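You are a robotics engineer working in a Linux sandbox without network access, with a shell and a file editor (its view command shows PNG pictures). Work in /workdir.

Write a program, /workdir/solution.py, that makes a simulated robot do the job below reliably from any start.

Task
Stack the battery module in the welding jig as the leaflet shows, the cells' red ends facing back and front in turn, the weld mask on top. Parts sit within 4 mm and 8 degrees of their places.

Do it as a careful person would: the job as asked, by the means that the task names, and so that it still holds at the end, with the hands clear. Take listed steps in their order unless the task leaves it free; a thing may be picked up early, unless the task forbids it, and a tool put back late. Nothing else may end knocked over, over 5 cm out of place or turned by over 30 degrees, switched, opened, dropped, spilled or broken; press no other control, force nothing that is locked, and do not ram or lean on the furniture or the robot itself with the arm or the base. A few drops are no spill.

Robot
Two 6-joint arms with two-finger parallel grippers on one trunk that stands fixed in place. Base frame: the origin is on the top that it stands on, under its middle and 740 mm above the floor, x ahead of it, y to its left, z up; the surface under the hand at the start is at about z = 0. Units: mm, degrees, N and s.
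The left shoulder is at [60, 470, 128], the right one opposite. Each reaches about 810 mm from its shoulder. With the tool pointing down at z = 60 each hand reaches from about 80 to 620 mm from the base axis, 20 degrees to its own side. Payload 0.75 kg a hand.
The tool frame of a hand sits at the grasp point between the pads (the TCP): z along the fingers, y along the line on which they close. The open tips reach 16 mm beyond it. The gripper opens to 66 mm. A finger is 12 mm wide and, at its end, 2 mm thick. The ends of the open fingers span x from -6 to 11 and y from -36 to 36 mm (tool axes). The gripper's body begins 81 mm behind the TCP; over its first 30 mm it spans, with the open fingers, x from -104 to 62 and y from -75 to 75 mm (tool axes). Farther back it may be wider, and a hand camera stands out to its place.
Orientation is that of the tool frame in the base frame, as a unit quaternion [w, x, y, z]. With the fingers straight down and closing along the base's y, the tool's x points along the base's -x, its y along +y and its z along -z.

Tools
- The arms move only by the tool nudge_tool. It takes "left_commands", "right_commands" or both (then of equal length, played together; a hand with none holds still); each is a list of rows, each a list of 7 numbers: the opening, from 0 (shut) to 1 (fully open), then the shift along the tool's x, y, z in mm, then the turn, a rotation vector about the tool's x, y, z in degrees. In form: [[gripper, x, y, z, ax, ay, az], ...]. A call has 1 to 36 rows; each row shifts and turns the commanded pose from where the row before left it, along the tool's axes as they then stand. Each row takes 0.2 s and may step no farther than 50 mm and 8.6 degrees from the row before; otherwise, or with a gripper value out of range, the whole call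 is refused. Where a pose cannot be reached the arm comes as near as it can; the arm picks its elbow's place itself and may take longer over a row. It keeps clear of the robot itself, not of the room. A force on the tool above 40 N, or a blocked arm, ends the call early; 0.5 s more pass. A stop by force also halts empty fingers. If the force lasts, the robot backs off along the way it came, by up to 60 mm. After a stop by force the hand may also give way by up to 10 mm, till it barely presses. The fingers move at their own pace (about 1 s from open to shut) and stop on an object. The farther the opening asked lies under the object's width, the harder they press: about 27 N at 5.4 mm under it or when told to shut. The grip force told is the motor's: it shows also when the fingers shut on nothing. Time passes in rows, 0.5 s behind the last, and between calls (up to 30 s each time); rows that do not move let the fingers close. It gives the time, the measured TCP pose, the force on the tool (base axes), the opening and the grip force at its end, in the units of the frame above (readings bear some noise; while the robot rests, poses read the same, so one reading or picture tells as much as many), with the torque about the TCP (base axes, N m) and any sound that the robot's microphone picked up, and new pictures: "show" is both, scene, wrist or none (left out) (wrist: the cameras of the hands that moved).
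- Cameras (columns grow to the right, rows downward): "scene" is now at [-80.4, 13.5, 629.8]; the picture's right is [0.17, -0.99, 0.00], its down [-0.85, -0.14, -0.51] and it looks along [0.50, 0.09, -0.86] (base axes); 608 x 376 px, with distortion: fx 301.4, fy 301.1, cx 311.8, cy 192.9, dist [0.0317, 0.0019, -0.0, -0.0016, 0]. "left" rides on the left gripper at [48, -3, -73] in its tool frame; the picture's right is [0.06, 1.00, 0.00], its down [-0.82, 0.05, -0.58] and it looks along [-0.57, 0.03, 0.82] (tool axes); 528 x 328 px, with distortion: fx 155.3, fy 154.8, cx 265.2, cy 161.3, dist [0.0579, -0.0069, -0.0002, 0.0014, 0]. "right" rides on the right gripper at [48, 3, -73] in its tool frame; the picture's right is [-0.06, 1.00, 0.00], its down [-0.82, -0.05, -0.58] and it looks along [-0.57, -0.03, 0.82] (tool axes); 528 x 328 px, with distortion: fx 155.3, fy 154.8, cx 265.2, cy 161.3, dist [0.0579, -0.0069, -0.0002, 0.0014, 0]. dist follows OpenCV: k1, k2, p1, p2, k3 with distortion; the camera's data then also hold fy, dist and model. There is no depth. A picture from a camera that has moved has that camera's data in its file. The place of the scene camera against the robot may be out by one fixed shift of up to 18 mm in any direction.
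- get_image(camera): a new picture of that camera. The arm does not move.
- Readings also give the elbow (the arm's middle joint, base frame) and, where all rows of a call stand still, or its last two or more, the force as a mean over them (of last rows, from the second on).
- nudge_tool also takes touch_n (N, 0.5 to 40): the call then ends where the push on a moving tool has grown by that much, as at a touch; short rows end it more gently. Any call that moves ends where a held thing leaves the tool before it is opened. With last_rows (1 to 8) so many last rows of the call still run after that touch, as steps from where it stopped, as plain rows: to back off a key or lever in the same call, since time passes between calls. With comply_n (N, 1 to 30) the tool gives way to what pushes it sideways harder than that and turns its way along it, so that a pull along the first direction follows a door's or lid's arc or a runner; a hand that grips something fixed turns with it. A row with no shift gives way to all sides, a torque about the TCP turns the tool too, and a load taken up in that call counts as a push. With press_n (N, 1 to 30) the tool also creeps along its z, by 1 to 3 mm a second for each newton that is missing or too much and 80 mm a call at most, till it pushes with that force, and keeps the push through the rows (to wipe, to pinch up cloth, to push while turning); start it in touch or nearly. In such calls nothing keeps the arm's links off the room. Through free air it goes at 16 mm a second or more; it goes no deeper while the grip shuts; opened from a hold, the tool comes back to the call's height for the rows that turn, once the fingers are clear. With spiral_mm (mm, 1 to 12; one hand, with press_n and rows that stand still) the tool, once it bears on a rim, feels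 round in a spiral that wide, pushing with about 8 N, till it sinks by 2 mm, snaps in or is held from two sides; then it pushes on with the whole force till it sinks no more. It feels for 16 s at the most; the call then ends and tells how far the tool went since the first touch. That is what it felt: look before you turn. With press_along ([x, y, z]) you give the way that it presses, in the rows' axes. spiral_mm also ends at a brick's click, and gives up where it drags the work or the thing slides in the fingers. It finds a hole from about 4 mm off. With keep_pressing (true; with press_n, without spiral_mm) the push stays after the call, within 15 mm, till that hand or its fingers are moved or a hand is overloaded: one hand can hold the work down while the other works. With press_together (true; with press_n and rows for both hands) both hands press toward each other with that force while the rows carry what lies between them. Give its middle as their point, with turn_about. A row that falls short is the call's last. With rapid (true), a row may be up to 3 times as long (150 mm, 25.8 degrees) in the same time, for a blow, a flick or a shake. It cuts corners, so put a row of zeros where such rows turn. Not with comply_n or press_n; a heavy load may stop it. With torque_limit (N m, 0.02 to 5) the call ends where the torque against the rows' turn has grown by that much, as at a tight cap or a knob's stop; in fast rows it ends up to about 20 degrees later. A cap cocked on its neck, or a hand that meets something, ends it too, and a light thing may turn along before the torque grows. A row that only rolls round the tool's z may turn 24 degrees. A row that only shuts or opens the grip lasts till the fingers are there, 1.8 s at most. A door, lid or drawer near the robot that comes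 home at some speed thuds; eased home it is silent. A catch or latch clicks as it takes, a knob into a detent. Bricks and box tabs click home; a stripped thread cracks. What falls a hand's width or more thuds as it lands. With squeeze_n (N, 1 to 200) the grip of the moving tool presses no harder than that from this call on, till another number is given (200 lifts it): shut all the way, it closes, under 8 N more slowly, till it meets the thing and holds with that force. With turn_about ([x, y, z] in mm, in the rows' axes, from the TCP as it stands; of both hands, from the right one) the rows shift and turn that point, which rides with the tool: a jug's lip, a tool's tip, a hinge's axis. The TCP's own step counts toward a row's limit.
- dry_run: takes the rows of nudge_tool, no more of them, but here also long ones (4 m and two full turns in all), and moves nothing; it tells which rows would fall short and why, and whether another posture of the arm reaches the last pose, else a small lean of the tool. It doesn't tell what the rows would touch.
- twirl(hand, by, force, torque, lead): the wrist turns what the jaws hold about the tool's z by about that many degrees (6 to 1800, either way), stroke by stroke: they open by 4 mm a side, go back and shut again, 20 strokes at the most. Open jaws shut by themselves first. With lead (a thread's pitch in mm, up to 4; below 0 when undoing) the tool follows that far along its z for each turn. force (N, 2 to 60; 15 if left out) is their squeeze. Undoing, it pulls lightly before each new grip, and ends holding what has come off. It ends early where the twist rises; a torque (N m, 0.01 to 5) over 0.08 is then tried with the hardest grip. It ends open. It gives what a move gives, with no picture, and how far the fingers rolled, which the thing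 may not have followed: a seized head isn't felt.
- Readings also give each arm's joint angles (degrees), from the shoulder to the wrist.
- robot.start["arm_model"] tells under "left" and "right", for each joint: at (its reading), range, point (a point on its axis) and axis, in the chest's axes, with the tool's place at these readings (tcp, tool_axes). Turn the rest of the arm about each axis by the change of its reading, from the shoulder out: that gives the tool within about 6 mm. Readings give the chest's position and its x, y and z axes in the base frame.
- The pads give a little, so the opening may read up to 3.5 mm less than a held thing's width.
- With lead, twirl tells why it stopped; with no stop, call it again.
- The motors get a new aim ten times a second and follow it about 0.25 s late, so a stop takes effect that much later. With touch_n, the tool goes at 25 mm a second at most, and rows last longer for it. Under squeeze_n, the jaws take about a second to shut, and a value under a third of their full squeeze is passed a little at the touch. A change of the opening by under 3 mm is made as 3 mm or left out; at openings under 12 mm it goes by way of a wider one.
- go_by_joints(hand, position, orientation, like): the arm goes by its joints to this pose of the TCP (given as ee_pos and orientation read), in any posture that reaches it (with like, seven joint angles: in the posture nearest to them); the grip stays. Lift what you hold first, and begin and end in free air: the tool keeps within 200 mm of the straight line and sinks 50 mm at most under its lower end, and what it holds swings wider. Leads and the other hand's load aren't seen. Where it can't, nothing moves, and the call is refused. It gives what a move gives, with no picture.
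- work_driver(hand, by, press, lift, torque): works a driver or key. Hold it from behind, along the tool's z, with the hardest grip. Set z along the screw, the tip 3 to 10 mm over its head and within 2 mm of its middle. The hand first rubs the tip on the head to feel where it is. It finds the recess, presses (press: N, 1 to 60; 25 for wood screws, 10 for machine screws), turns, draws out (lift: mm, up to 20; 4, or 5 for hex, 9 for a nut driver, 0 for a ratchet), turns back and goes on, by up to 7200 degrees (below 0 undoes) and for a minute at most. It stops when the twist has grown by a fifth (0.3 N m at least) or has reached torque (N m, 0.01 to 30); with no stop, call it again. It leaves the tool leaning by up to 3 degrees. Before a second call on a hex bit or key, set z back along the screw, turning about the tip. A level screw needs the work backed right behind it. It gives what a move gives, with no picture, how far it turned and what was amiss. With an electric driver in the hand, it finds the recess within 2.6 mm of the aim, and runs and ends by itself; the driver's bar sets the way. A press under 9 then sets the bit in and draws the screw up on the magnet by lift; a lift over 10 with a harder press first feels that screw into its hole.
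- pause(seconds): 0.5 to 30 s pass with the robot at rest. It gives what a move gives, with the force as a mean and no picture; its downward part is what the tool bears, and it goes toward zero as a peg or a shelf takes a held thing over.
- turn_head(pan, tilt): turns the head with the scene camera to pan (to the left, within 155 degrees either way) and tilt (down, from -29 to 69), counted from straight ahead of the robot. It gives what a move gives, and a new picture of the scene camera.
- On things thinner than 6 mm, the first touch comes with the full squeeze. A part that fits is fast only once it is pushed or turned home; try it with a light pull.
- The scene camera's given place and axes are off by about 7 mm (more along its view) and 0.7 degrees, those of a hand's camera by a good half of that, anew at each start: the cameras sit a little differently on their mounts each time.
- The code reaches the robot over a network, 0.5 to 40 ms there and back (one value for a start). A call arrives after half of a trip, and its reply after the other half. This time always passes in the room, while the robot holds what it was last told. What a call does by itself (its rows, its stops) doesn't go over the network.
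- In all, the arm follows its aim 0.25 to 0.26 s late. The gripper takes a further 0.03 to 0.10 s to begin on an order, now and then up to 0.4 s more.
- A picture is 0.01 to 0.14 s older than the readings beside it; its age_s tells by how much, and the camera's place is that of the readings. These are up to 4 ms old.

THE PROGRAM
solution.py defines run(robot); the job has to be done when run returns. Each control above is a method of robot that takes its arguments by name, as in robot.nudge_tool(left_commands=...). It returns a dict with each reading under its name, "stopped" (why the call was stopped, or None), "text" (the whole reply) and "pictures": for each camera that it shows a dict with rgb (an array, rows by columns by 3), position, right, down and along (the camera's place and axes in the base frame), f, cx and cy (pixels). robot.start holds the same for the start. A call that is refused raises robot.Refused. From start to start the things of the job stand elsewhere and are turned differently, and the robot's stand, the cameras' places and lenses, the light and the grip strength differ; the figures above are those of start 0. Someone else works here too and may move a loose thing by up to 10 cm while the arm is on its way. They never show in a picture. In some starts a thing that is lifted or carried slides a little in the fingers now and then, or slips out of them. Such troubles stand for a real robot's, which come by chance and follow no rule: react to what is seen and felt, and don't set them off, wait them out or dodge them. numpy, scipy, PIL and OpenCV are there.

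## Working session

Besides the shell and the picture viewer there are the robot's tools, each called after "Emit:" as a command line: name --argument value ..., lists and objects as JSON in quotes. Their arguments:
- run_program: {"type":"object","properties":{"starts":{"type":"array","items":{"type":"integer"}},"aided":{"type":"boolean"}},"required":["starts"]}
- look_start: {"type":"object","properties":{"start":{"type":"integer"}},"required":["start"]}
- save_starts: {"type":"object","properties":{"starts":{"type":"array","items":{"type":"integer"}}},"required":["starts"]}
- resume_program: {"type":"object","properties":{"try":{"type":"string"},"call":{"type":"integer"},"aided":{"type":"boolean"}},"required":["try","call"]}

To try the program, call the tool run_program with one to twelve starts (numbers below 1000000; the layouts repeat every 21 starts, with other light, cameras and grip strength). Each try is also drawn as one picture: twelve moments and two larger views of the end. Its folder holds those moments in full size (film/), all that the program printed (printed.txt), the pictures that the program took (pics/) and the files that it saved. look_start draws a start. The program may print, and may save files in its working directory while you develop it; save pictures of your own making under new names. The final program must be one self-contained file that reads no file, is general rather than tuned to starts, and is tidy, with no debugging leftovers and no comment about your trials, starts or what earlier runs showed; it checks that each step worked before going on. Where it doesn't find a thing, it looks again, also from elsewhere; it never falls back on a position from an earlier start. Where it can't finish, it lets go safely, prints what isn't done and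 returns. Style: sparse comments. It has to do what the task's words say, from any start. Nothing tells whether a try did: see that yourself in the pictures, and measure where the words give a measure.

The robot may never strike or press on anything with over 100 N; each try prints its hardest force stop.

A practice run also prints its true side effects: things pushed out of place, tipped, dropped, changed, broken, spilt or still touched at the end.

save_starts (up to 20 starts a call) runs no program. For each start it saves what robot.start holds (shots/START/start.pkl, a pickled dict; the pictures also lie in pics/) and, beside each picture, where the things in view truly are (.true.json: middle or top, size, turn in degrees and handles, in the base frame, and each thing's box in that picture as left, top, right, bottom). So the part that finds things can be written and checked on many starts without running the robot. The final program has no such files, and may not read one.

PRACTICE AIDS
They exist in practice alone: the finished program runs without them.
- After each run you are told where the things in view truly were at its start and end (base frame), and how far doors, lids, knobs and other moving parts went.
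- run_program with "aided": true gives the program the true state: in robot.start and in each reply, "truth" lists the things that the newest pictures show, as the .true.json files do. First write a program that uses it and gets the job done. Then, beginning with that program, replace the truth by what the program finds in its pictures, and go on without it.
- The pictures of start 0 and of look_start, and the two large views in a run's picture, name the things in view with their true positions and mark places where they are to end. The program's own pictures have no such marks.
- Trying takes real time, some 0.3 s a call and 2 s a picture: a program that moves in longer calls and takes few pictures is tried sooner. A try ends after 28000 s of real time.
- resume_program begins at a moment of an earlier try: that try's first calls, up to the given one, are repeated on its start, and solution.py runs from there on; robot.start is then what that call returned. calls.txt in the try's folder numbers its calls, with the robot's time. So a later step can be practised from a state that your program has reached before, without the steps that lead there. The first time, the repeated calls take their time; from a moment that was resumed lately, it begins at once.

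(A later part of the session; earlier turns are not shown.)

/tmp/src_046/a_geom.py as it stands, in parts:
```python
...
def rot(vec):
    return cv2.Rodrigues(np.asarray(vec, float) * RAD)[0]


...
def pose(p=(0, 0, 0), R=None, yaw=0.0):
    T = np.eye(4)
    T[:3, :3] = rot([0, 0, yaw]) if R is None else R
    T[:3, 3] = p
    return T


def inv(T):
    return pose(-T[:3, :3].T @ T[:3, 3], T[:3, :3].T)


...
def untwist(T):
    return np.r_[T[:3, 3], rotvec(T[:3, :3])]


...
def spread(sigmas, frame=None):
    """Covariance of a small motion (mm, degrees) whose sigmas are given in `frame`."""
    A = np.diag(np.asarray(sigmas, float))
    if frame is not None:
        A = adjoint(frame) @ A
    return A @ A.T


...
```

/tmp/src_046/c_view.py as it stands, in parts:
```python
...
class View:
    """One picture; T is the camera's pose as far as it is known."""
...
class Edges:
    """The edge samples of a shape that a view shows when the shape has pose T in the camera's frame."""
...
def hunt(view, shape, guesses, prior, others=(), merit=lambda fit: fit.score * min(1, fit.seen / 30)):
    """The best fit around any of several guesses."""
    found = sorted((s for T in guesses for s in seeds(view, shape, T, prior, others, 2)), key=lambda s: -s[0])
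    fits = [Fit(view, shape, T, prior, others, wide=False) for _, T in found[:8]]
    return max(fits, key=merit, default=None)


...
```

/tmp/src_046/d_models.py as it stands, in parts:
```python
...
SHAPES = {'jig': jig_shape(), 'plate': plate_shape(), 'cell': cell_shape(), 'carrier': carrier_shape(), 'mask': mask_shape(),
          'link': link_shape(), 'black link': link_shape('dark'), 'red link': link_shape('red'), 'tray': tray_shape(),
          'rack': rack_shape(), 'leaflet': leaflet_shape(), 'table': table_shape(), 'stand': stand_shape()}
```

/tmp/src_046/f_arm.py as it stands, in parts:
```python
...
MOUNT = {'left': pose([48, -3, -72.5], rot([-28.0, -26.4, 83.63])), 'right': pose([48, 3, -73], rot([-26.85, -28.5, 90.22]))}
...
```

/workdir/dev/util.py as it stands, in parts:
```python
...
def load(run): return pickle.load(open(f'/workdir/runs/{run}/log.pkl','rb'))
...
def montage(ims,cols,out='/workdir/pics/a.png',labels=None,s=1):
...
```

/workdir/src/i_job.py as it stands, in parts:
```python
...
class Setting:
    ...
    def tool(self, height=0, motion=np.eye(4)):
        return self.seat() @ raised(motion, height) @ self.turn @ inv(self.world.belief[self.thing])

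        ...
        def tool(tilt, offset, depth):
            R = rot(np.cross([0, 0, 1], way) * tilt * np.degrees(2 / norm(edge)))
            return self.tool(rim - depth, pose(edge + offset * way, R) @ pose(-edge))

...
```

```bash
cd /workdir; cat src/c_view.py
```

```text
# ---------------------------------------------------------------- pictures

FLIPS = np.array([np.diag(d) for d in ((1, 1, 1), (-1, -1, 1), (1, -1, -1), (-1, 1, -1))])


def fill_hull(image, points, value):
    cv2.fillConvexPoly(image, cv2.convexHull(np.round(points).astype(np.int32)), value)


class View:
    """One picture; T is the camera's pose as far as it is known."""

    def __init__(self, pic):
        self.f = np.array([pic['f'], pic.get('fy', pic['f'])])
        self.c = np.array([pic['cx'], pic['cy']])
        self.dist = np.array(pic.get('dist', [0] * 5), float)
        self.T = pose(pic['position'], rigid(np.array([pic['right'], pic['down'], pic['along']]).T))
        rgb = np.asarray(pic['rgb'], np.float32)
        self.h, self.w = rgb.shape[:2]
        self.hidden, self.mount, self.width = np.zeros((self.h, self.w), np.uint8), np.eye(4), 0.0
        px = rgb[::3, ::3].reshape(-1, 3)
        level = px.mean(1)
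        grey = px[(level > np.percentile(level, 55)) & (level < 240) & (np.ptp(px, axis=1) < .3 * level)]
        self.rgb = rgb * (160 / np.maximum(np.median(grey if len(grey) > 50 else px, axis=0), 20)).astype(np.float32)
        smooth = cv2.GaussianBlur(self.rgb, (0, 0), .6)
        self.gx = cv2.Scharr(smooth, -1, 1, 0) / 32
        self.gy = cv2.Scharr(smooth, -1, 0, 1) / 32
        self.tints = None

    def project(self, X):
        z = np.maximum(X[..., 2], 1e-3)
        x, y = np.clip(X[..., 0] / z, -2.4, 2.4), np.clip(X[..., 1] / z, -2.4, 2.4)
        k1, k2, p1, p2, k3 = self.dist
        r = x * x + y * y
        s = np.minimum(r, 5.0)
        g = 1 + s * (k1 + s * (k2 + s * k3))
        return np.stack([x * g + 2 * p1 * x * y + p2 * (r + 2 * x * x),
                         y * g + p1 * (r + 2 * y * y) + 2 * p2 * x * y], -1) * self.f + self.c

    def pixels(self, X):
        return self.project(apply(inv(self.T), X))

    def rays(self, uv):
        uv = np.asarray(uv, float).reshape(-1, 2)
        d = np.c_[(uv - self.c) / self.f, np.ones(len(uv))]
        for _ in range(12):
            d[:, :2] += .85 * (uv - self.project(d)) / self.f
        return d @ self.T[:3, :3].T

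    def on_level(self, uv, z):
        d = self.rays(uv)
        return self.T[:3, 3] + d * ((z - self.T[2, 3]) / np.minimum(d[:, 2], -1e-3))[:, None]

    def between_fingers(self, C):
        X = apply(self.mount, C)
        return (np.abs(X[:, 1]) < self.width / 2 + .9) & (X[:, 2] < 8)

    def inside(self, uv, in_front=False):
        u, v = uv[..., 0], uv[..., 1]
        ok = (u > 3) & (v > 3) & (u < self.w - 4) & (v < self.h - 4)
        return ok & (in_front | (self.hidden[np.where(ok, v + .5, 0).astype(int), np.where(ok, u + .5, 0).astype(int)] == 0))

    @staticmethod
    def sample(image, uv):
        m = np.ascontiguousarray(uv.reshape(len(uv), -1, 2), np.float32)
        out = cv2.remap(image, m, None, cv2.INTER_LINEAR, borderMode=cv2.BORDER_REPLICATE)
        return out.reshape(uv.shape[:-1] + image.shape[2:])

    def tint(self, name):
        """How much each pixel shows of a tint, from 0 to 1."""
        if self.tints is None:
            r, g, b = cv2.split(cv2.GaussianBlur(self.rgb, (0, 0), .6))
            grey, green = (r + g + b) / 3, (g - b) / (np.abs(r - b) + 3)
            warm = ramp((r - b) / (r + 25), .17, .33)
            level = cv2.medianBlur(np.clip(grey, 0, 255).astype(np.uint8), 11).astype(np.float32)
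            rough = cv2.GaussianBlur(np.abs(grey - level) / (level + 30), (0, 0), 1.2)
            calm = max(np.percentile(rough, 30), .004)
            self.tints = {
                'blue': ramp((b - r) / (b + 25), .12, .3), 'warm': warm, 'yellow': warm * ramp(green, .52, .64),
                'orange': warm * ramp(green, .62, .52) * ramp(green, .06, .18), 'red': warm * ramp(green, .24, .1),
                'dark': ramp(np.maximum(r, b), 115, 80), 'busy': ramp(rough, 2.5 * calm, 2.5 * calm + .025)}
        return self.tints[name]

    def filled(self, name):
        """The same, with the holes in it and the copper on it."""
        disc, tint = cv2.getStructuringElement(cv2.MORPH_ELLIPSE, (13, 13)), self.tint(name)
        copper = np.minimum(self.tint('warm'), cv2.dilate(tint, disc))
        return cv2.morphologyEx(np.maximum(tint, copper), cv2.MORPH_CLOSE, disc)


class Edges:
    """The edge samples of a shape that a view shows when the shape has pose T in the camera's frame."""

    def __init__(self, view, shape, T, others=(), idx=None):
        self.view = view
        eye = inv(T)[:3, 3]
        sight = eye - shape.point
        side = np.cross(shape.along, sight)
        side /= norm(side, 1)[:, None] + 1e-9
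        side *= np.sign((side * shape.out).sum(1) + 1e-6 * shape.radius + 1e-9)[:, None]
        crease = ((shape.out * sight > 0).sum(1) > 1) & (np.abs(shape.out).sum(1) > 1.9)
        out = np.where(crease[:, None], shape.out * .71, side)
        X = shape.point + (out - shape.out) * np.abs(shape.radius)[:, None]
        C = apply(T, X)
        uv = view.project(C)
        if idx is None:
            idx = np.flatnonzero((C[:, 2] > 8) & view.inside(uv, view.between_fingers(C)))
            idx = idx[(idx < shape.under) | (eye[2] < X[idx, 2])]
            if not shape.hollow:
                idx = idx[~blocked(eye, (X + .9 * shape.out * shape.radius[:, None])[idx], shape.boxes)]
            for other, To in others:
                back = inv(To)
                idx = idx[~blocked(back[:3, 3], apply(back, C[idx]), other.boxes, .3)]
        X, C, uv, out = X[idx], C[idx], uv[idx], out[idx]
        D = np.stack([(view.project(C + .05 * T[:3, i]) - uv) / .05 for i in range(3)], -1)
        t = np.einsum('nij,nj->ni', D, shape.along[idx])
        stretch = norm(t, 1) + 1e-9
        n = np.c_[t[:, 1], -t[:, 0]] / stretch[:, None]
        n *= np.where(np.einsum('ni,nij,nj->n', n, D, out) < 0, -1, 1)[:, None]
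        self.kind = np.where(crease[idx], ANY, shape.kind[idx])
        self.weight = shape.weight[idx] * np.minimum(1, stretch * shape.step / 2.5) * np.where(crease[idx], .4, 1)
        self.J2 = np.concatenate([D, np.cross(X[:, None], D) * RAD], 2)
        self.J = np.einsum('ni,nij->nj', n, self.J2)
        self.idx, self.uv, self.n = idx, uv, n

    def response(self, uv, keep=slice(None)):
        """Strength of the expected edge at uv (samples by places by 2)."""
        n, kind = self.n[keep].astype(np.float32), self.kind[keep]
        gx, gy = View.sample(self.view.gx, uv), View.sample(self.view.gy, uv)
        nx, ny = n[:, 0, None, None], n[:, 1, None, None]
        across, beside = gx * nx + gy * ny, gx * ny - gy * nx
        w = CHANNEL[kind][:, None]
        free = (kind == ANY)[:, None]
        a = np.where(free, np.sqrt((across ** 2).mean(2)), -(across * w).sum(2))
        b = np.where(free, np.sqrt((beside ** 2).mean(2)), np.abs((beside * w).sum(2)))
        return np.maximum(a, 0), b

    def match(self, reach):
        """Offset along each normal to the likeliest edge, and how sure it is."""
        s = np.arange(-np.ceil(reach.max() + 1), np.ceil(reach.max() + 1) + .1, .5)
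        a, b = self.response(self.uv[:, None] + s[None, :, None] * self.n[:, None])
        a = cv2.GaussianBlur(a.astype(np.float32), (5, 1), .8)
        mid = a[:, 1:-1]
        good = np.maximum(mid - .8 * b[:, 1:-1] - 1, 0)
        sure = good / (good + 4) * ((mid > a[:, :-2]) & (mid >= a[:, 2:]))
        k = (sure * np.exp(-2 * (s[1:-1] / reach[:, None]) ** 2)).argmax(1)
        i = np.arange(len(k))
        lo, top, hi = a[i, k], a[i, k + 1], a[i, k + 2]
        d = s[k + 1] + .25 * np.clip((hi - lo) / np.maximum(2 * top - lo - hi, 1e-6), -1, 1)
        return d, sure[i, k] * (np.abs(d) < reach)


def seeds(view, shape, guess, prior, others=(), count=4):
    """The best poses on a grid over the prior, with their scores."""
    e = Edges(view, shape, guess, others)
    if len(e.uv) < 8:
        return []
    keep = np.unique(np.linspace(0, len(e.uv) - 1, 220).astype(int))
    L = np.linalg.cholesky(prior + 1e-8 * np.eye(6))
    _, sv, V = np.linalg.svd((e.J2[keep] @ L).reshape(-1, 6) / np.sqrt(len(keep)), full_matrices=False)
    pitch = 1.3
    while np.prod(2 * np.floor(2.8 * sv / pitch) + 1) > 8000:
        pitch *= 1.1
    axes = [np.arange(-m, m + 1) * pitch / s for m, s in zip(np.floor(2.8 * sv / pitch), np.maximum(sv, 1e-6))]
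    grid = np.stack(np.meshgrid(*axes, indexing='ij'), -1).reshape(-1, 6)
    grid = grid[norm(grid, 1) < 3.3]
    x = grid @ V @ L.T
    shift = np.moveaxis(e.J2[keep] @ x.T, 1, 2).astype(np.float32)
    a, b = e.response(e.uv[keep, None] + shift, keep)
    good = np.maximum(a - .8 * b - 1, 0)
    score = e.weight[keep] @ (good / (good + 4)) / e.weight[keep].sum() - .004 * (grid ** 2).sum(1)
    found = []
    while len(found) < count and score.max() > -1:
        k = score.argmax()
        found.append((score[k], guess @ twist(x[k])))
        score[np.sqrt(((shift - shift[:, k:k + 1]) ** 2).sum(2).mean(0)) < 2.2 * pitch] = -1
    return found


class Fit:
    """Pose T of a shape in the camera's frame, refined on its edges from a guess with covariance `prior`."""

    def __init__(self, view, shape, guess, prior, others=(), wide=True):
        self.view, self.shape, self.guess, self.others = view, shape, guess, others
        self.prior = prior + 1e-8 * np.eye(6)
        self.T, self.cov, self.score, self.seen = guess, self.prior, 0.0, 0.0
        starts = [T for _, T in seeds(view, shape, guess, prior, others)] if wide else [guess]
        tried = [t for t in map(self.refine, starts) if t]
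        if tried:
            _, self.T, self.cov, self.score, self.seen = max(tried, key=lambda t: t[0])

    def evidence(self):
        return (self.score - .25) * self.seen

    def refine(self, T):
        info = np.linalg.inv(self.prior)
        for reach in (4.0, 3.0, 2.2, 1.8, 1.5, 1.5):
            e = Edges(self.view, self.shape, T, self.others, None if reach in (4.0, 1.8) else idx)
            idx = e.idx
            if len(idx) < 8:
                return None
            d, sure = e.match(np.full(len(idx), reach))
            x0, x = untwist(inv(self.guess) @ T), np.zeros(6)
            for _ in range(3):
                w = e.weight * sure / (1 + ((d - e.J @ x) / (.3 * reach)) ** 2)
                w *= min(1, 150 / (w.sum() + 1e-6)) / .7 ** 2
                H = e.J.T @ (e.J * w[:, None]) + info
                x = np.linalg.solve(H, e.J.T @ (w * d) - info @ x0)
            T = T @ twist(x)
        r = d - e.J @ x
        seen = e.weight.sum()
        score = (e.weight * sure * np.exp(-.5 * (r / .6) ** 2)).sum() / seen
        return score - .003 * (x0 @ info @ x0), T, np.linalg.inv(H), score, seen


def hunt(view, shape, guesses, prior, others=(), merit=lambda fit: fit.score * min(1, fit.seen / 30)):
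    """The best fit around any of several guesses."""
    found = sorted((s for T in guesses for s in seeds(view, shape, T, prior, others, 2)), key=lambda s: -s[0])
    fits = [Fit(view, shape, T, prior, others, wide=False) for _, T in found[:8]]
    return max(fits, key=merit, default=None)


def likeness(view, marks, T):
    """How well the colours agree with the marks of a shape at pose T: 1 at best."""
    uv = view.pixels(apply(T, [m[:3] for m in marks]))
    shown = [(m[4], View.sample(view.tint(m[3]), p[None])[0]) for m, p, ok in zip(marks, uv, view.inside(uv)) if ok]
    return sum(w * tint for w, tint in shown) / max(sum(w for w, _ in shown if w > 0), .1)


def coverage(view, maps, shape, p, R):
    """For many poses of a shape's middle: the solid angle over which its skin's colours are borne out, and the whole."""
    point, normal, tint, shows = (np.array(column) for column in zip(*shape.skin))
    turns = (view.T[:3, :3].T @ R).transpose(0, 2, 1)
    C = point @ turns + apply(inv(view.T), p)[:, None]
    area = np.maximum(-(normal @ turns * C).sum(2), 0) / np.maximum(norm(C, 2), 180) ** 3
    uv = view.project(C)
    found = sum(View.sample(maps[name], uv) * (tint == name) for name in maps)
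    return (area * np.where(shows, found, -np.maximum(found, 0))).sum(1), (area * shows).sum(1) + 1e-6


def tumble(views, maps, shape, relief, count=3000):
    """The score and pose in which a shape's skin best covers its colours, resting on the relief in any way that it can."""
    random = np.random.default_rng(0)
    hull = np.concatenate([shape.corners.reshape(-1, 3) - shape.middle, [patch[0] for patch in shape.skin[::2]]])

    def scores(p, R):
        return sum(np.array(coverage(view, m, shape, p, R)) for view, m in zip(views, maps))

    spots = np.argwhere(maps[0][shape.skin[0][2]] > .5)[:, ::-1]
    if len(spots) < 40:
        return 0.0, np.eye(4)
    p = views[0].on_level(random.choice(spots, count), random.uniform(0, 110, count))
    R = Rotation.from_quat(random.normal(size=(count, 4))).as_matrix()
    for size in np.geomspace(25, .7, 18):
        R[(R[:, 2, 2] < -.4) & (not shape.overturns)] *= [1, -1, -1]
        p[:, 2] += np.clip(0, *relief(p[:, None] + hull @ R.transpose(0, 2, 1)))
        best = np.argsort(-scores(p, R)[0])[:count // 10].repeat(10)
        step = random.normal(size=(count, 6)) * size * (np.arange(count) % 10 > 0)[:, None]
        flip = FLIPS[random.integers(4, size=count) * (np.arange(count) % 10 > 7)]
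        p, R = p[best] + .6 * step[:, :3], R[best] @ flip @ Rotation.from_rotvec(step[:, 3:] * RAD).as_matrix()
    agree, whole = scores(p[:1].repeat(4, 0), R[0] @ FLIPS)
    k = np.argmax(agree / whole + .001 * (R[0] @ FLIPS)[:, 2, 2])
    return agree[k] / whole[k], pose(p[0], R[0] @ FLIPS[k]) @ pose(-shape.middle)


def sweep(view, marks, area, yaws, free=1, count=1, pitch=3.0):
    """Poses on the table, in the area (x0, x1, y0, y1), at which the colours agree best with the marks, with their scores."""
    pad = int(max(np.hypot(*m[:2]) for m in marks) / pitch) + 2
    xs, ys = (np.arange(a - pad * pitch, b + (pad + 1) * pitch, pitch) for a, b in (area[:2], area[2:]))
    nx, ny = len(xs) - 2 * pad, len(ys) - 2 * pad
    layers = {}
    for z in {m[2] for m in marks}:
        C = apply(inv(view.T), np.stack(np.meshgrid(xs, ys, [z], indexing='ij'), -1)[:, :, 0])
        uv = view.project(C)
        shown = view.inside(uv) & (C[..., 2] > 10)
        for tint in {m[3] for m in marks if m[2] == z}:
            layers[z, tint] = View.sample(view.tint(tint) * free, uv) * shown
    best, turn = np.full((nx, ny), -9, np.float32), np.zeros((nx, ny))
    for yaw in yaws:
        total = np.zeros((nx, ny), np.float32)
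        shifts = np.round(apply(pose(yaw=yaw), [m[:3] for m in marks])[:, :2] / pitch).astype(int) + pad
        for (i, j), (_, _, z, tint, weight) in zip(shifts, marks):
            total += np.float32(weight) * layers[z, tint][i:i + nx, j:j + ny]
        turn[total > best] = yaw
        best = np.maximum(best, total)
    found, r, full = [], int(30 / pitch), sum(m[4] for m in marks if m[4] > 0)
    for _ in range(count):
        i, j = np.unravel_index(best.argmax(), best.shape)
        found.append((float(best[i, j]) / full, pose([xs[i + pad], ys[j + pad], 0], yaw=turn[i, j])))
        best[max(i - r, 0):i + r + 1, max(j - r, 0):j + r + 1] = -9
    return found
```

```bash
cd /workdir; sed -n 1,135p src/f_arm.py; cat dev/t_a.py; cat dev/core.py; cat build.py
```

```text
# ---------------------------------------------------------------- arms and head

MOUNT = {'left': pose([48, -3, -72.5], rot([-28.0, -26.4, 83.63])), 'right': pose([48, 3, -73], rot([-26.85, -28.5, 90.22]))}
SLACK = spread([.5, .5, .6, .2, .2, .15])
OPEN = 66.0
BAND = np.array([.27, .75, .2, .1, .08, .28])
SAG = np.array([0, .18, 0, 0, 0, 0])
FINGER_OUTLINE = np.array([[10, 1.5, 15.9], [10, 0, 16.6], [-.2, -.6, 15], [-22.6, 5.5, -51.5], [-22, 70, -55],
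                           [20, 70, -45], [21.5, 36, -35], [19.8, 23.4, -34.4]])
FINGER_EDGES = [((10, 1.5, 15.9), (18.4, 20.1, -26.8), (1, 0, 0), 2),
                ((8, -.1, 16.3), (1.8, -.4, 15.3), (0, 0, 1), 1),
                ((.6, -.4, 16.1), (-20.3, 4.9, -44.8), (-1, 0, 0), 2),
                ((6.2, 7.4, -55.2), (17.9, 7.65, -55.1), (0, 0, 1), 1),
                ((12.4, 6.3, -43.9), (20.2, 7.3, -52.3), (-1, 0, 0), 1),
                ((8.5, 5.5, -29.9), (11.2, 5.9, -41.6), (-1, 0, 0), 1)]
JOINT_SETS = [[1, 2, 4], [0, 1, 2, 4], [1, 2, 4, 5], [0, 1, 2, 4, 5], [0, 1, 2, 3, 4, 5], [0], [5], [0, 5], [0, 3, 5]]


class Trouble(Exception):
    """A step did not go as planned."""


class Unreached(Trouble):
    """The arm stopped short of its goal without touching anything."""


class Missing(Trouble):
    def __init__(self, thing):
        super().__init__(f'the {thing.kind} is not where it should be')
        self.thing = thing


def finger_shape(width):
    s = Shape(2.0)
    for e in (-1, 1):
        for a, b, out, step in FINGER_EDGES:
            a, b = ((np.array(p) + [0, width / 2, 0]) * [1, e, 1] for p in (a, b))
            s.line(a, b, out, DARK, trim=1, step=step)
    return s.done()


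def hand_balls(width):
    """Fingers, cameras, body and wrist as balls (x, y, z, radius) in the tool's frame."""
    balls = [(x, e * (width / 2 + y), 16 - u, 0) for u in range(0, 53, 4) for e in (-1, 1)
             for x in np.linspace(-.335 * u, 10 + .195 * u, 3) for y in np.linspace(.09 * u, 2 + .43 * u, 2 + u // 20)]
    balls += [(x, e * (width / 2 + 17), z, 12) for x in (-12, 10) for z in (-48, -62, -76) for e in (-1, 1)]
    balls += [(x, y, z, r) for x, z, r in ((52, -78, 16), (-99, -132, 23)) for y in (-12, 12)]
    balls += [(x, y, z, 13) for x in np.linspace(-91, 49, 8) for y in np.linspace(-62, 62, 7) for z in (-94, -112)]
    balls += [(x, y, -135, 22) for x in (-18, 18) for y in (-85, -60, 60, 85)]
    return np.array(balls + [(0, 0, -150, 55), (0, 0, -205, 50)], float)


WIDE_HAND = hand_balls(OPEN)


class Arm:
    """An arm with its camera. Its poses are the readings, corrected by what the camera has shown."""

    def __init__(self, robot, hand, belief):
        self.robot, self.hand, self.belief = robot, hand, belief
        self.chain = Chain(robot.start['arm_model'][hand], np.array(robot.start['chest position'], float))
        self.shoulder = self.chain.point[1]
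        self.offset, self.flex, self.slack, self.mount = ((hand, k) for k in ('offset', 'flex', 'slack', 'mount'))
        belief.set(self.mount, MOUNT[hand], spread([2.5, 2.5, 4, .3, .3, .3]))
        belief.set(self.offset, np.zeros(6), spread([1, 1, 1.3, 2.2, 2, 2.2]))
        belief.set(self.flex, np.array([0, 0, 0, .3, .4, .4]), spread([0, .04, .08, .3, .3, .3]))
        belief.set(self.slack, np.zeros(6), SLACK)
        self.read(robot.start)
        self.pictured, self.opening, self.parked, self.touching = self.q, OPEN, False, False
        self.held = self.grip = None
        # A sliding joint trails its command by its band of friction, on the side it came from.
        self.band, self.side, self.command = BAND.copy(), np.zeros(6), self.q

    def read(self, reply):
        w, x, y, z = reply[self.hand + '_orientation']
        T = pose(reply[self.hand + '_ee_pos'], Rotation.from_quat([x, y, z, w]).as_matrix())
        q = np.array(reply[self.hand + '_joint angles'], float)[JOINTS]
        T[:3, :3] = rigid(T[:3, :3] + self.chain.fk(q)[:3, :3])
        fine = self.chain.solve(T, q)
        self.q = q if fine is None else fine
        self.width = reply[self.hand + '_gripper_width']

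    def error(self, q):
        return self.belief[self.offset] + self.belief[self.flex] * self.chain.torque(q)

    def tool(self, q=None):
        q = self.q if q is None else q
        return self.chain.fk(q + self.error(q)) @ twist(self.belief[self.slack])

    def joints_for(self, T, near=None):
        q = self.chain.ik(T @ inv(twist(self.belief[self.slack])), near)
        if q is not None:
            q = q - self.error(q - self.belief[self.offset])
            return q if (q > self.chain.low - 1).all() and (q < self.chain.high + 1).all() and q[2] > 13 else None

    def view(self, pic):
        view = View(pic)
        view.call = len(CALLS)  #dev
        view.source, view.q, view.width, view.mount = self, self.q, self.width, self.belief[self.mount]
        way = untwist(inv(self.chain.fk(self.pictured)) @ self.chain.fk(self.q))
        self.belief.fade(self.slack, np.exp(-norm(way[:3]) / 250 - norm(way[3:]) / 90 - .01), SLACK)
        self.pictured = self.q
        for e in (-1, 1):
            X = (FINGER_OUTLINE + [0, self.width / 2, 0]) * [1, e, 1]
            X = np.concatenate([np.linspace(a, b, 12) for a, b in zip(X, np.roll(X, -1, 0))])
            uv = view.project(apply(inv(view.mount), X))
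            cv2.fillPoly(view.hidden, [np.round(uv).astype(np.int32)], 1)
        view.hidden = cv2.dilate(view.hidden, np.ones((5, 5)))
        view.hidden[int(view.c[1] + .3 * view.f[1]):] = 1
        view.T = self.camera(view)[0]
        return view

    def sway(self, q, key):
        """How a pose that is kept in the tool's frame hangs on the estimated errors."""
        J, A = self.chain.jacobian(q + self.error(q))[1], adjoint(inv(self.belief[key]))
        return [(self.offset, A @ J), (self.flex, A @ J * self.chain.torque(q)), (self.slack, A), (key, np.eye(6))]

    def camera(self, view):
        return self.tool(view.q) @ self.belief[self.mount], self.sway(view.q, self.mount)

    def rows(self, commands):
        poses = [self.chain.fk(q) for q in (self.command, *commands)]
        return [[self.opening / OPEN, *map(float, untwist(inv(a) @ b))] for a, b in zip(poses, poses[1:])]

    def refused(self, joints):
        """Which of these joint positions the robot would stop short of."""
        rows = self.rows([*np.linspace(self.command, joints[0], 5)[1:], *joints])
        try:
            short = re.search(r'fall short: row ([\d, ]+)', self.robot.dry_run(**{self.hand + '_commands': rows})['text'])
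        except self.robot.Refused:
            short = None
        return np.isin(np.arange(len(joints)) + 5, [int(n) for n in re.findall(r'\d+', short[1])] if short else [])

from core import *
def rd(p): return cv2.imread(p)[:,:,::-1].copy()
def pic(p):
    d=json.load(open(p.replace('.png','.json'))); d['rgb']=rd(p); return d
R='/workdir/runs/046_start156/pics/'
view=View(pic(R+'004_scene.png'))
guesses=[inv(view.T)@pose([x,y,0]) for x in range(140,321,60) for y in range(-120,121,60)]
fit=hunt(view,SHAPES['jig'],guesses,spread([13,13,4,.5,.5,2.5]))
print(fit.score,fit.seen,untwist(view.T@fit.T))
f2=Fit(view,SHAPES['jig'],inv(view.T)@pose([148,20,0]),spread([10,10,10,.6,.6,1]));print(f2.score,f2.seen,untwist(view.T@f2.T))
ims=[]
for f in ('009_left','011_left','014_left','017_left'):
    v=View(pic(R+f+'.png'));im=rd(R+f+'.png')
    for T,c in ((pose([148,20,0]),(0,255,0)),(flat(view.T@fit.T,0),(255,0,0))):
        e=Edges(v,SHAPES['jig'],inv(v.T)@T)
        for u in e.uv: cv2.circle(im,tuple(np.round(u).astype(int).tolist()),0,c,-1)
    ims.append(im)
montage(ims,2,s=1.4)
import sys,pickle,json,time,glob
sys.path.insert(0,'/workdir/dev')
for f in sorted(glob.glob('/workdir/src/*.py')): exec(compile(open(f).read(),f,'exec'))
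exec(open("/workdir/dev/hook.py").read())
from util import load,pics,montage,zoom,start,plot
np.set_printoptions(precision=2,suppress=True,linewidth=200)
exec(open('/workdir/dev/tools.py').read())
import sys,glob
src=''.join(open(f).read() for f in sorted(glob.glob('/workdir/src/*.py')))
if 'final' in sys.argv:
    src=''.join(l for l in src.splitlines(True) if not l.rstrip().endswith('#dev'))
else:
    src+='\n\n'+open('/workdir/dev/hook.py').read()+'\nreal_run=run\n'
    for f in sys.argv[1:]: src+=open(f).read()
    src+='\ndef run(robot): dev_run(robot, real_run)\n'
open('/workdir/solution.py','w').write(src)
compile(src,'solution.py','exec');print(len(src.splitlines()),'lines')
```

```bash
cd /workdir; grep -h "offsets" runs/04[45]_start*/notes.txt | cut -c1-150 | head -50; cat runs/046_start156/calls.txt | head -30; ls runs/046_start156 runs/046_start156/pics; cat dev/hook.py
```

```text
15 offsets left 5 [ 0.7 -0.6  0.3 -0.4 -0.2  1.5] [243.6 -29.2  -0.1  -0.    0.   -0.2]
26 offsets right 5 [ 0.9  0.3 -0.6 -1.2  0.1  1.5] [246.4 -29.2  -0.2   0.    0.    0.2]
13 offsets left 4 [-1.  -0.4 -0.   0.2  3.1  1.9] [145.5 -28.   -0.1  -0.   -0.    0.6]
22 offsets right 4 [ 1.8  0.5 -0.5 -3.3 -0.9  3.1] [147.1 -29.7  -0.1  -0.   -0.    0.7]
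15 offsets left 5 [ 1.3 -0.3  0.1 -0.5 -1.7  3.5] [245.  -32.2  -0.   -0.    0.   -0.3]
26 offsets right 5 [-1.2 -0.5  0.2  2.3  1.  -2.8] [246.9 -30.4  -0.1   0.    0.   -0.2]
15 offsets left 5 [ 0.4 -0.2 -0.1 -1.1 -0.8  0.9] [250.2  71.1  -0.1  -0.   -0.   -0.1]
26 offsets right 5 [ 0.7  0.1 -0.6 -2.1  0.1 -2.6] [248.6  68.7  -0.2  -0.   -0.   -0.2]
13 offsets left 4 [-0.1 -0.6  0.2  0.1 -0.2 -1.5] [199.5 -77.3  -0.    0.   -0.    0. ]
24 offsets right 5 [ 0.6  0.4 -0.9 -0.9  0.2 -6.7] [198.5 -79.   -0.1   0.   -0.    0.1]
13 offsets left 4 [-0.3 -0.5 -0.1  1.4  2.9 -4.3] [188.4 -30.   -0.1   0.   -0.    0.1]
22 offsets right 4 [-0.2 -0.6 -0.1  2.   1.5  2.7] [190.9 -29.1  -0.1   0.   -0.    0.4]
15 offsets left 5 [ 0.4  0.  -0.5 -0.9  0.4  0.4] [248.3  20.4  -0.1  -0.   -0.    0.1]
26 offsets right 5 [ 0.3 -0.3 -0.2 -0.2 -1.4  4.9] [250.4  20.7  -0.2  -0.   -0.    0.4]
15 offsets left 5 [-2.  -0.7  0.2  3.2  3.5 -3. ] [243.2 -27.7  -0.1  -0.    0.    0.5]
26 offsets right 5 [ 0.4  0.2 -0.5  0.1  1.   1.7] [243.1 -28.2  -0.2  -0.   -0.    0.5]
15 offsets left 5 [-2.5  0.3 -1.1  1.4  4.2  0.6] [251.9  22.5  -0.1  -0.   -0.    1.1]
26 offsets right 4 [-0.7  0.9 -0.7  0.6  1.9  1.3] [245.9  18.7   0.   -0.   -0.    0.6]
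15 offsets left 5 [-0.5 -0.9  0.3  0.2  2.3 -0.7] [241.8 -26.8  -0.1  -0.   -0.   -0.4]
26 offsets right 5 [ 1.6  1.  -1.  -4.2  2.3  1.1] [240.7 -30.3  -0.3   0.   -0.   -0.2]
15 offsets left 5 [-1.6 -0.3 -0.4  2.6 -0.2  3.5] [255.5  70.3  -0.1  -0.   -0.    0.2]
26 offsets right 5 [-1.9 -0.3 -0.3  3.7  0.7 -2.1] [253.2  69.7  -0.2   0.   -0.   -0.1]
15 offsets left 5 [-0.9 -0.2 -0.4  2.5 -0.4  4. ] [252.3  68.1  -0.1  -0.   -0.    0. ]
26 offsets right 5 [-1.8 -0.3 -0.1  3.7  0.7 -2.1] [252.3  69.1  -0.1  -0.   -0.   -0. ]
15 offsets left 5 [ 0.7  0.4 -0.8 -2.7 -1.5  2.1] [256.6  70.5  -0.1  -0.   -0.   -0.4]
26 offsets right 5 [-1.8 -0.3 -0.   2.1  1.5 -2.9] [252.9  68.   -0.2   0.   -0.   -0.8]
15 offsets left 5 [ 0.9  0.5 -0.6 -3.1  0.8  3.5] [248.4  71.7  -0.1  -0.    0.   -0. ]
26 offsets right 5 [ 0.5 -0.4 -0.4  0.4 -1.   1. ] [249.2  71.6  -0.2  -0.   -0.    0.1]
13 offsets left 4 [-0.1 -0.8  0.7  1.7 -1.5  9. ] [148.9  23.   -0.   -0.    0.   -0.6]
22 offsets right 4 [-1.4 -0.2 -0.7  3.2  1.8  2.8] [148.4  22.5  -0.   -0.   -0.   -0.6]
15 offsets left 5 [ 1.4  0.1 -0.4 -6.7  2.   0.1] [249.7 -21.3  -0.1  -0.   -0.    0.5]
26 offsets right 5 [-0.6 -0.  -0.8  3.1  0.9 -2.3] [244.6 -24.4  -0.2  -0.   -0.    0.1]
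15 offsets left 5 [-0.4 -0.5 -0.1  1.1  1.  -2.3] [245.1 -29.7  -0.1  -0.   -0.   -0. ]
26 offsets right 5 [ 1.   0.8 -0.6 -3.9  1.8  3.8] [244.2 -32.3  -0.3   0.   -0.    0.1]
15 offsets left 5 [ 3.   0.8 -1.  -3.8 -2.6  2.6] [244.3 -34.5  -0.   -0.    0.   -0.6]
26 offsets right 5 [-1.7 -0.5  0.3  2.6  1.4 -0.9] [247.6 -32.1  -0.1   0.    0.   -0.3]
15 offsets left 5 [ 0.1  0.2 -0.5  1.1  1.4 -1.4] [242.8  68.1  -0.1  -0.    0.   -0.4]
26 offsets right 5 [-0.3  0.   0.1 -1.4  3.3 -1.9] [241.1  65.8  -0.2  -0.    0.   -0.4]
15 offsets left 5 [-0.8 -0.3 -0.4  1.1 -0.2 -0.3] [254.1 -28.8  -0.1  -0.   -0.   -0.2]
26 offsets right 5 [-1.1 -0.  -0.6  1.5  1.2 -2.2] [251.  -30.1  -0.1  -0.   -0.   -0.4]
15 offsets left 5 [ 0.4  0.2 -0.7  0.2 -1.4 -2. ] [250.2 -33.2  -0.1  -0.   -0.   -0.2]
26 offsets right 5 [ 0.7  0.1 -0.5 -2.4 -0.4 -0.7] [252.8 -32.2  -0.2   0.   -0.    0.1]
15 offsets left 5 [-0.9  0.3 -0.2 -2.   2.2 -1.5] [251.9  26.4  -0.1  -0.   -0.    0.7]
26 offsets right 5 [-0.1  0.2 -1.   0.7  1.6 -2.3] [245.5  22.3  -0.2  -0.   -0.    0.1]
15 offsets left 5 [ 1.  -0.1 -0.1 -0.4 -0.1  1.2] [241.7 -31.3  -0.1  -0.    0.   -0.8]
26 offsets right 5 [ 0.8  0.1 -0.5 -1.2  0.1  1.8] [247.  -29.9  -0.2  -0.    0.   -0.2]
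13 offsets left 4 [-1.1 -0.7  0.2  0.3  3.1  1.3] [143.8 -26.9  -0.   -0.   -0.   -0. ]
22 offsets right 4 [ 2.4  0.7 -0.7 -3.3 -0.7  4.4] [143.6 -29.4  -0.   -0.   -0.   -0. ]
1 3.6 s nudge_tool
2 8.2 s nudge_tool
3 9.3 s turn_head
4 12.1 s turn_head
5 15.2 s turn_head
6 22.6 s nudge_tool
7 23.3 s nudge_tool
8 26.8 s nudge_tool
9 27.5 s nudge_tool
10 31.7 s nudge_tool
11 32.4 s nudge_tool
12 38.1 s nudge_tool
13 38.8 s nudge_tool
14 40.3 s nudge_tool
15 41.4 s nudge_tool
16 46.1 s nudge_tool
runs/046_start156:
calls.txt
film
film.png
pics
printed.txt
solution.py

runs/046_start156/pics:
000_left.json
000_left.png
000_right.json
000_right.png
000_scene.json
000_scene.png
004_scene.json
004_scene.png
005_scene.json
005_scene.png
006_scene.json
006_scene.png
009_left.json
009_left.png
011_left.json
011_left.png
014_left.json
014_left.png
017_left.json
017_left.png
import pickle, time, traceback, os
np.set_printoptions(precision=1, suppress=True, linewidth=200)
CALLS, NOTES, FITS, ARMS = [], [], [], []
def note(*a):
    s = f'{len(CALLS)} ' + ' '.join(f'{x:.2f}' if isinstance(x, (float, np.floating)) else str(x) for x in a)
    NOTES.append(s)
def note_fit(view, thing, fit):
    d = untwist(inv(fit.guess) @ fit.T)
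    r = dict(call=view.call, cam=getattr(view.source, 'hand', 'scene'), kind=thing.kind, held=bool(thing.holder), score=fit.score, seen=fit.seen, T=fit.T, guess=fit.guess,
             prior=fit.prior, cov=fit.cov, C=view.T.copy(), width=view.width, mount=view.mount, others=[(next(k for k, v in SHAPES.items() if v is s), T) for s, T in fit.others],
             hidden=np.packbits(view.hidden))
    if hasattr(fit, 'edges'): r.update(uv=fit.edges.uv.astype('float32'), offset=fit.offset.astype('float32'))
    FITS.append(r)
    note('  fit', len(FITS) - 1, thing.kind, 'held' if thing.holder else '', fit.score, int(fit.seen), d, 'chi', float(np.sqrt(d @ np.linalg.solve(fit.prior, d))))
def note_arm(arm):
    ARMS.append(dict(call=len(CALLS), hand=arm.hand, q=arm.q.copy(), command=np.array(arm.command), side=arm.side.copy(), band=arm.band.copy(), tool=arm.tool()))
import io
class Saver(pickle.Pickler):
    def persistent_id(self, o):
        if isinstance(o, type) and globals().get(o.__name__) is o: return ('cls', o.__name__)
        if isinstance(o, Shape): return ('shape', next(k for k, v in SHAPES.items() if v is o))
        if isinstance(o, Grip): return ('grip', next((k, v.grips.index(o)) for k, v in SHAPES.items() if o in v.grips))
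        if isinstance(o, Recorder) or type(o).__name__ == 'Fake': return ('robot', 0)
def checkpoint(job):
    f = io.BytesIO(); Saver(f).dump(job); STATES[len(CALLS)] = f.getvalue(); note('checkpoint', len(job.todo))
def restore(data, robot):
    class Loader(pickle.Unpickler):
        def persistent_load(self, p): return globals()[p[1]] if p[0] == 'cls' else SHAPES[p[1]] if p[0] == 'shape' else SHAPES[p[1][0]].grips[p[1][1]] if p[0] == 'grip' else robot
    return Loader(io.BytesIO(data)).load()
STATES = {}
class Recorder:
    def __init__(self, robot):
        self.inner, self.start, self.Refused = robot, robot.start, robot.Refused
    def __getattr__(self, name):
        f = getattr(self.inner, name)
        def call(**k):
            r = f(**k)
            d = {a: b for a, b in r.items() if a not in ('pictures',)}
            d['pictures'] = {c: {a: b for a, b in p.items() if a != 'rgb'} for c, p in r.get('pictures', {}).items()}
            CALLS.append((name, k, d))
            if r.get('stopped'): note('STOPPED', r['stopped'])
            return r
        return call
def dev_run(robot, main):
    t = time.time(); c = time.process_time()
    try:
        main(Recorder(robot))
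    except Exception:
        note(traceback.format_exc()); print(traceback.format_exc()[-120:])
    print('calls', len(CALLS), 'wall', int(time.time() - t), 'cpu', int(time.process_time() - c))
    open('notes.txt', 'w').write('\n'.join(NOTES) + '\n')
    start = dict(robot.start); start['pictures'] = {c: {a: b for a, b in p.items() if a != 'rgb'} for c, p in start.get('pictures', {}).items()}
    pickle.dump(dict(calls=CALLS, fits=FITS, arms=ARMS, start=start, states=STATES), open('log.pkl', 'wb'))
def _finish(self):
    while self.todo:
        checkpoint(self); self.fill(*self.todo[0]); self.todo.pop(0)
Job.finish = _finish
```

```bash
cd /workdir; sed -n 135,281p src/f_arm.py
```

```text
    def send(self, commands, **options):
        parts = [int(max(norm(row[1:4]) / 45, norm(row[4:]) / 7.8)) + 2 for row in self.rows(commands)]
        commands = [q for a, b, n in zip((self.command, *commands), commands, parts) for q in np.linspace(a, b, n)[1:]]
        rows = self.rows(commands)
        for i in range(0, len(rows), 36):
            try:
                reply = self.robot.nudge_tool(**{self.hand + '_commands': rows[i:i + 36]}, **options)
            except self.robot.Refused as refusal:
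                raise Trouble(f'a move was refused: {refusal}')
            self.read(reply)
            self.command = commands[min(i + 36, len(rows)) - 1]
            note_arm(self)  #dev
            why = reply['stopped'] or next((key for key in reply if 'out of reach' in key), None)
            if why:
                self.command, self.side, self.touching = self.q, np.zeros(6), False
                raise (Trouble if reply['stopped'] else Unreached)(f'the {self.hand} arm stopped: {why}')
        return reply

    def look(self):
        return self.view(self.send([self.command], show='wrist')['pictures'][self.hand])

    def set_opening(self, opening):
        self.opening = opening
        self.send([self.command] * 2)

    def aim(self):
        return self.command - self.side * self.band

    def follow(self, path):
        """Moves through joint positions, a row for each, leading each joint by its friction."""
        commands, last = [], self.aim()
        for q in path:
            moved = np.abs(q - last) > .04
            self.side, last = np.where(moved, np.sign(q - last), self.side), np.where(moved, q, last)
            commands.append(q + self.side * self.band)
        self.send(commands)

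    def rebase(self):
        """In free air, what lies between command and arm is sag; moves then count from where the arm is."""
        if not self.touching:
            self.command = self.q + self.side * self.band

    def travel(self, nodes, speed=30.0):
        """Moves through the nodes at up to `speed` mm a row, starting and ending gently."""
        self.rebase()
        fine = [self.aim()]
        for q in nodes:
            fine += list(np.linspace(fine[-1], q, int(np.abs(q - fine[-1]).max() / 2) + 2)[1:])
        fine, poses = np.array(fine), [self.chain.fk(q) for q in fine]
        steps = np.array([untwist(inv(a) @ b) for a, b in zip(poses, poses[1:])])
        rows = np.r_[0, np.cumsum(np.maximum(norm(steps[:, :3], 1) / speed, norm(steps[:, 3:], 1) / (.2 * speed)) + 1e-9)]
        pace = np.ones(1)
        while pace.sum() < rows[-1]:
            k = np.arange(len(pace) + 1)
            pace = np.minimum(1, np.minimum(.3 + .35 * k, .15 + .3 * k[::-1]))
        at = np.cumsum(pace) / pace.sum() * rows[-1]
        path = np.array([np.interp(at, rows, column) for column in fine.T]).T
        self.follow([q - SAG * (self.chain.torque(q) - self.chain.torque(fine[0])) for q in path])

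    def line(self, start, goal):
        """Joint positions along the straight line between two poses."""
        shift, turn = goal[:3, 3] - start[:3, 3], rotvec(goal[:3, :3] @ start[:3, :3].T)
        nodes = [self.q]
        for s in np.linspace(0, 1, int(norm(shift) / 8 + norm(turn) / 4) + 2)[1:]:
            nodes.append(self.joints_for(pose(start[:3, 3] + s * shift, rot(s * turn) @ start[:3, :3]), nodes[-1]))
            if nodes[-1] is None:
                raise Unreached('a pose is out of reach')
        return nodes[1:]

    def move(self, goal, speed=14.0):
        self.travel(self.line(self.tool(self.aim() if self.touching else self.q), goal), speed)

    def rise(self, height):
        """Goes straight up, or as far as the arm reaches; returns how far."""
        here = self.tool()
        up = UP if self.held else way_out(here)
        for h in np.arange(height, 1, -3):
            if self.joints_for(raised(here, h, up), self.q) is not None:
                with contextlib.suppress(Unreached):
                    self.move(raised(here, h, up), 8)
                break
        return self.tool()[2, 3] - here[2, 3]

    def miss(self, goal, point):
        here = self.tool()
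        return np.r_[apply(goal, point) - apply(here, point), rotvec(goal[:3, :3] @ here[:3, :3].T)]

    def effect(self, point):
        """How the joints shift a point of the tool and turn it, in the base's axes."""
        T, J = self.chain.jacobian(self.q + self.error(self.q))
        return np.kron(np.eye(2), T[:3, :3]) @ adjoint(pose(-np.asarray(point))) @ J

    def settle(self, goal, point=TIPS, across=.6, height=1.2, turn=.7, tries=8):
        """Brings a point of the tool to its place in the goal pose, always coming down on it with the shoulder."""
        limit = np.array([across, across, height, turn, turn, turn])
        self.rebase()
        for attempt in range(tries):
            miss, J = self.miss(goal, point) / limit, self.effect(point) / limit[:, None]
            note('    try', attempt, miss * limit)  #dev
            if np.abs(miss).max() < 1:
                return True
            best = np.inf
            for used in JOINT_SETS:
                dq = np.zeros(6)
                dq[used] = np.linalg.lstsq(J[:, used], miss, rcond=None)[0]
                cost = (np.maximum(np.abs(miss - J @ dq) - .5, 0) ** 2).sum() + .03 * len(used) + .1 * (3 in used)
                if cost < best:
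                    best, step = cost, dq * (.7 if attempt else 1)
            before, side, aim = self.q, self.side, self.aim() + step
            hop = np.array([0, .55, 0, 0, 0, 0]) if step[1] and step[1] < .4 else 0
            self.follow([aim - hop] * 2 + [aim - hop / 2, aim] if np.any(hop) else np.linspace(self.aim(), aim, 3)[1:])
            self.band += .15 * (step - self.q + before) * self.side * (self.side * side < 0) * [1, 1, 0, 0, 0, 1]
            self.band = np.clip(self.band, .5 * BAND, 1.5 * BAND)
        return np.abs(self.miss(goal, point) / limit).max() < 1

    def plunge(self, depth, point):
        """A short, quick move straight down, with no joint turning back."""
        J = self.effect(point)
        step = np.linalg.solve(J, [0, 0, -depth, 0, 0, 0])
        least = .035 * depth
        if step[1] < least:
            step[:] = 0
            step[1] = least
            step[[2, 4]] = np.linalg.lstsq(J[:3, [2, 4]], [0, 0, -depth] - least * J[:3, 1], rcond=None)[0]
        self.touching = True
        self.follow([self.aim() + step])

    def relax(self):
        """Takes the command back to where the arm is, so that it presses on nothing."""
        self.side, self.touching = np.zeros(6), False
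        self.send(np.linspace(self.command, self.q, 4)[1:])


class Head:
    def __init__(self, robot, belief):
        self.robot, self.belief = robot, belief

    def look(self, pan=0.0, tilt=58.0):
        view = View(self.robot.turn_head(pan=pan, tilt=tilt)['pictures']['scene'])
        self.belief.set(self, view.T, spread([10, 10, 12, .6, .6, .6]))
        view.source = self
        view.call = len(CALLS)  #dev
        return view

    def camera(self, view):
        return self.belief[self], [(self, np.eye(6))]
```

```bash
cd /workdir/dev; cat > t_b.py <<'E'
from core import *
def rd(p): return cv2.imread(p)[:,:,::-1].copy()
def pic(p):
    d=json.load(open(p.replace('.png','.json'))); d['rgb']=rd(p); return d
R='/workdir/runs/046_start156/pics/'
ims=[]
rng=np.random.default_rng(0)
for f in ('009_left','011_left','014_left','017_left'):
    v=View(pic(R+f+'.png'));im=rd(R+f+'.png')
    v.hidden[int(v.c[1]+.3*v.f[1]):]=1
    J=pose([148,20,0]); M=MOUNT['left']; tool=v.T@inv(M)
    t=time.time()
    guesses=[inv(tool@pose([0,0,-150])@pose(R=rot([a,b,c]))@pose([0,0,150])@M)@J for a in (-8,-4,0,4,8) for b in (-8,-4,0,4,8) for c in (-10,0,10)]
    fit=hunt(v,SHAPES['jig'],guesses,spread([8,8,6,1,1,3]))
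    true_tool=J@inv(fit.T)@inv(M)
    print(f,fit.score,fit.seen,untwist(inv(tool)@true_tool),time.time()-t)
    e=Edges(v,SHAPES['jig'],fit.T)
    for u in e.uv: cv2.circle(im,tuple(np.round(u).astype(int).tolist()),0,(0,255,0),-1)
    ims.append(im)
montage(ims,2,s=1.4)
E
python t_b.py; ls pics/a.png
```

```text
009_left 0.5861536917035959 349.7822991670155 [ -2.82 -11.32  -6.92   0.95  -1.56 -11.21] 7.2968854904174805
011_left 0.505094442896404 381.56448397910515 [ -5.83  -3.52  -5.88  -1.61  -2.3  -10.61] 8.381447076797485
014_left 0.5529547390992912 391.416297224493 [ -0.34 -13.18  -6.73   1.87  -0.57 -10.33] 8.600625991821289
017_left 0.6566522416034914 342.0908403062669 [ 11.43   0.04  -6.9   -0.22   1.78 -10.39] 9.730844974517822ls: cannot access 'pics/a.png': No such file or directory
```

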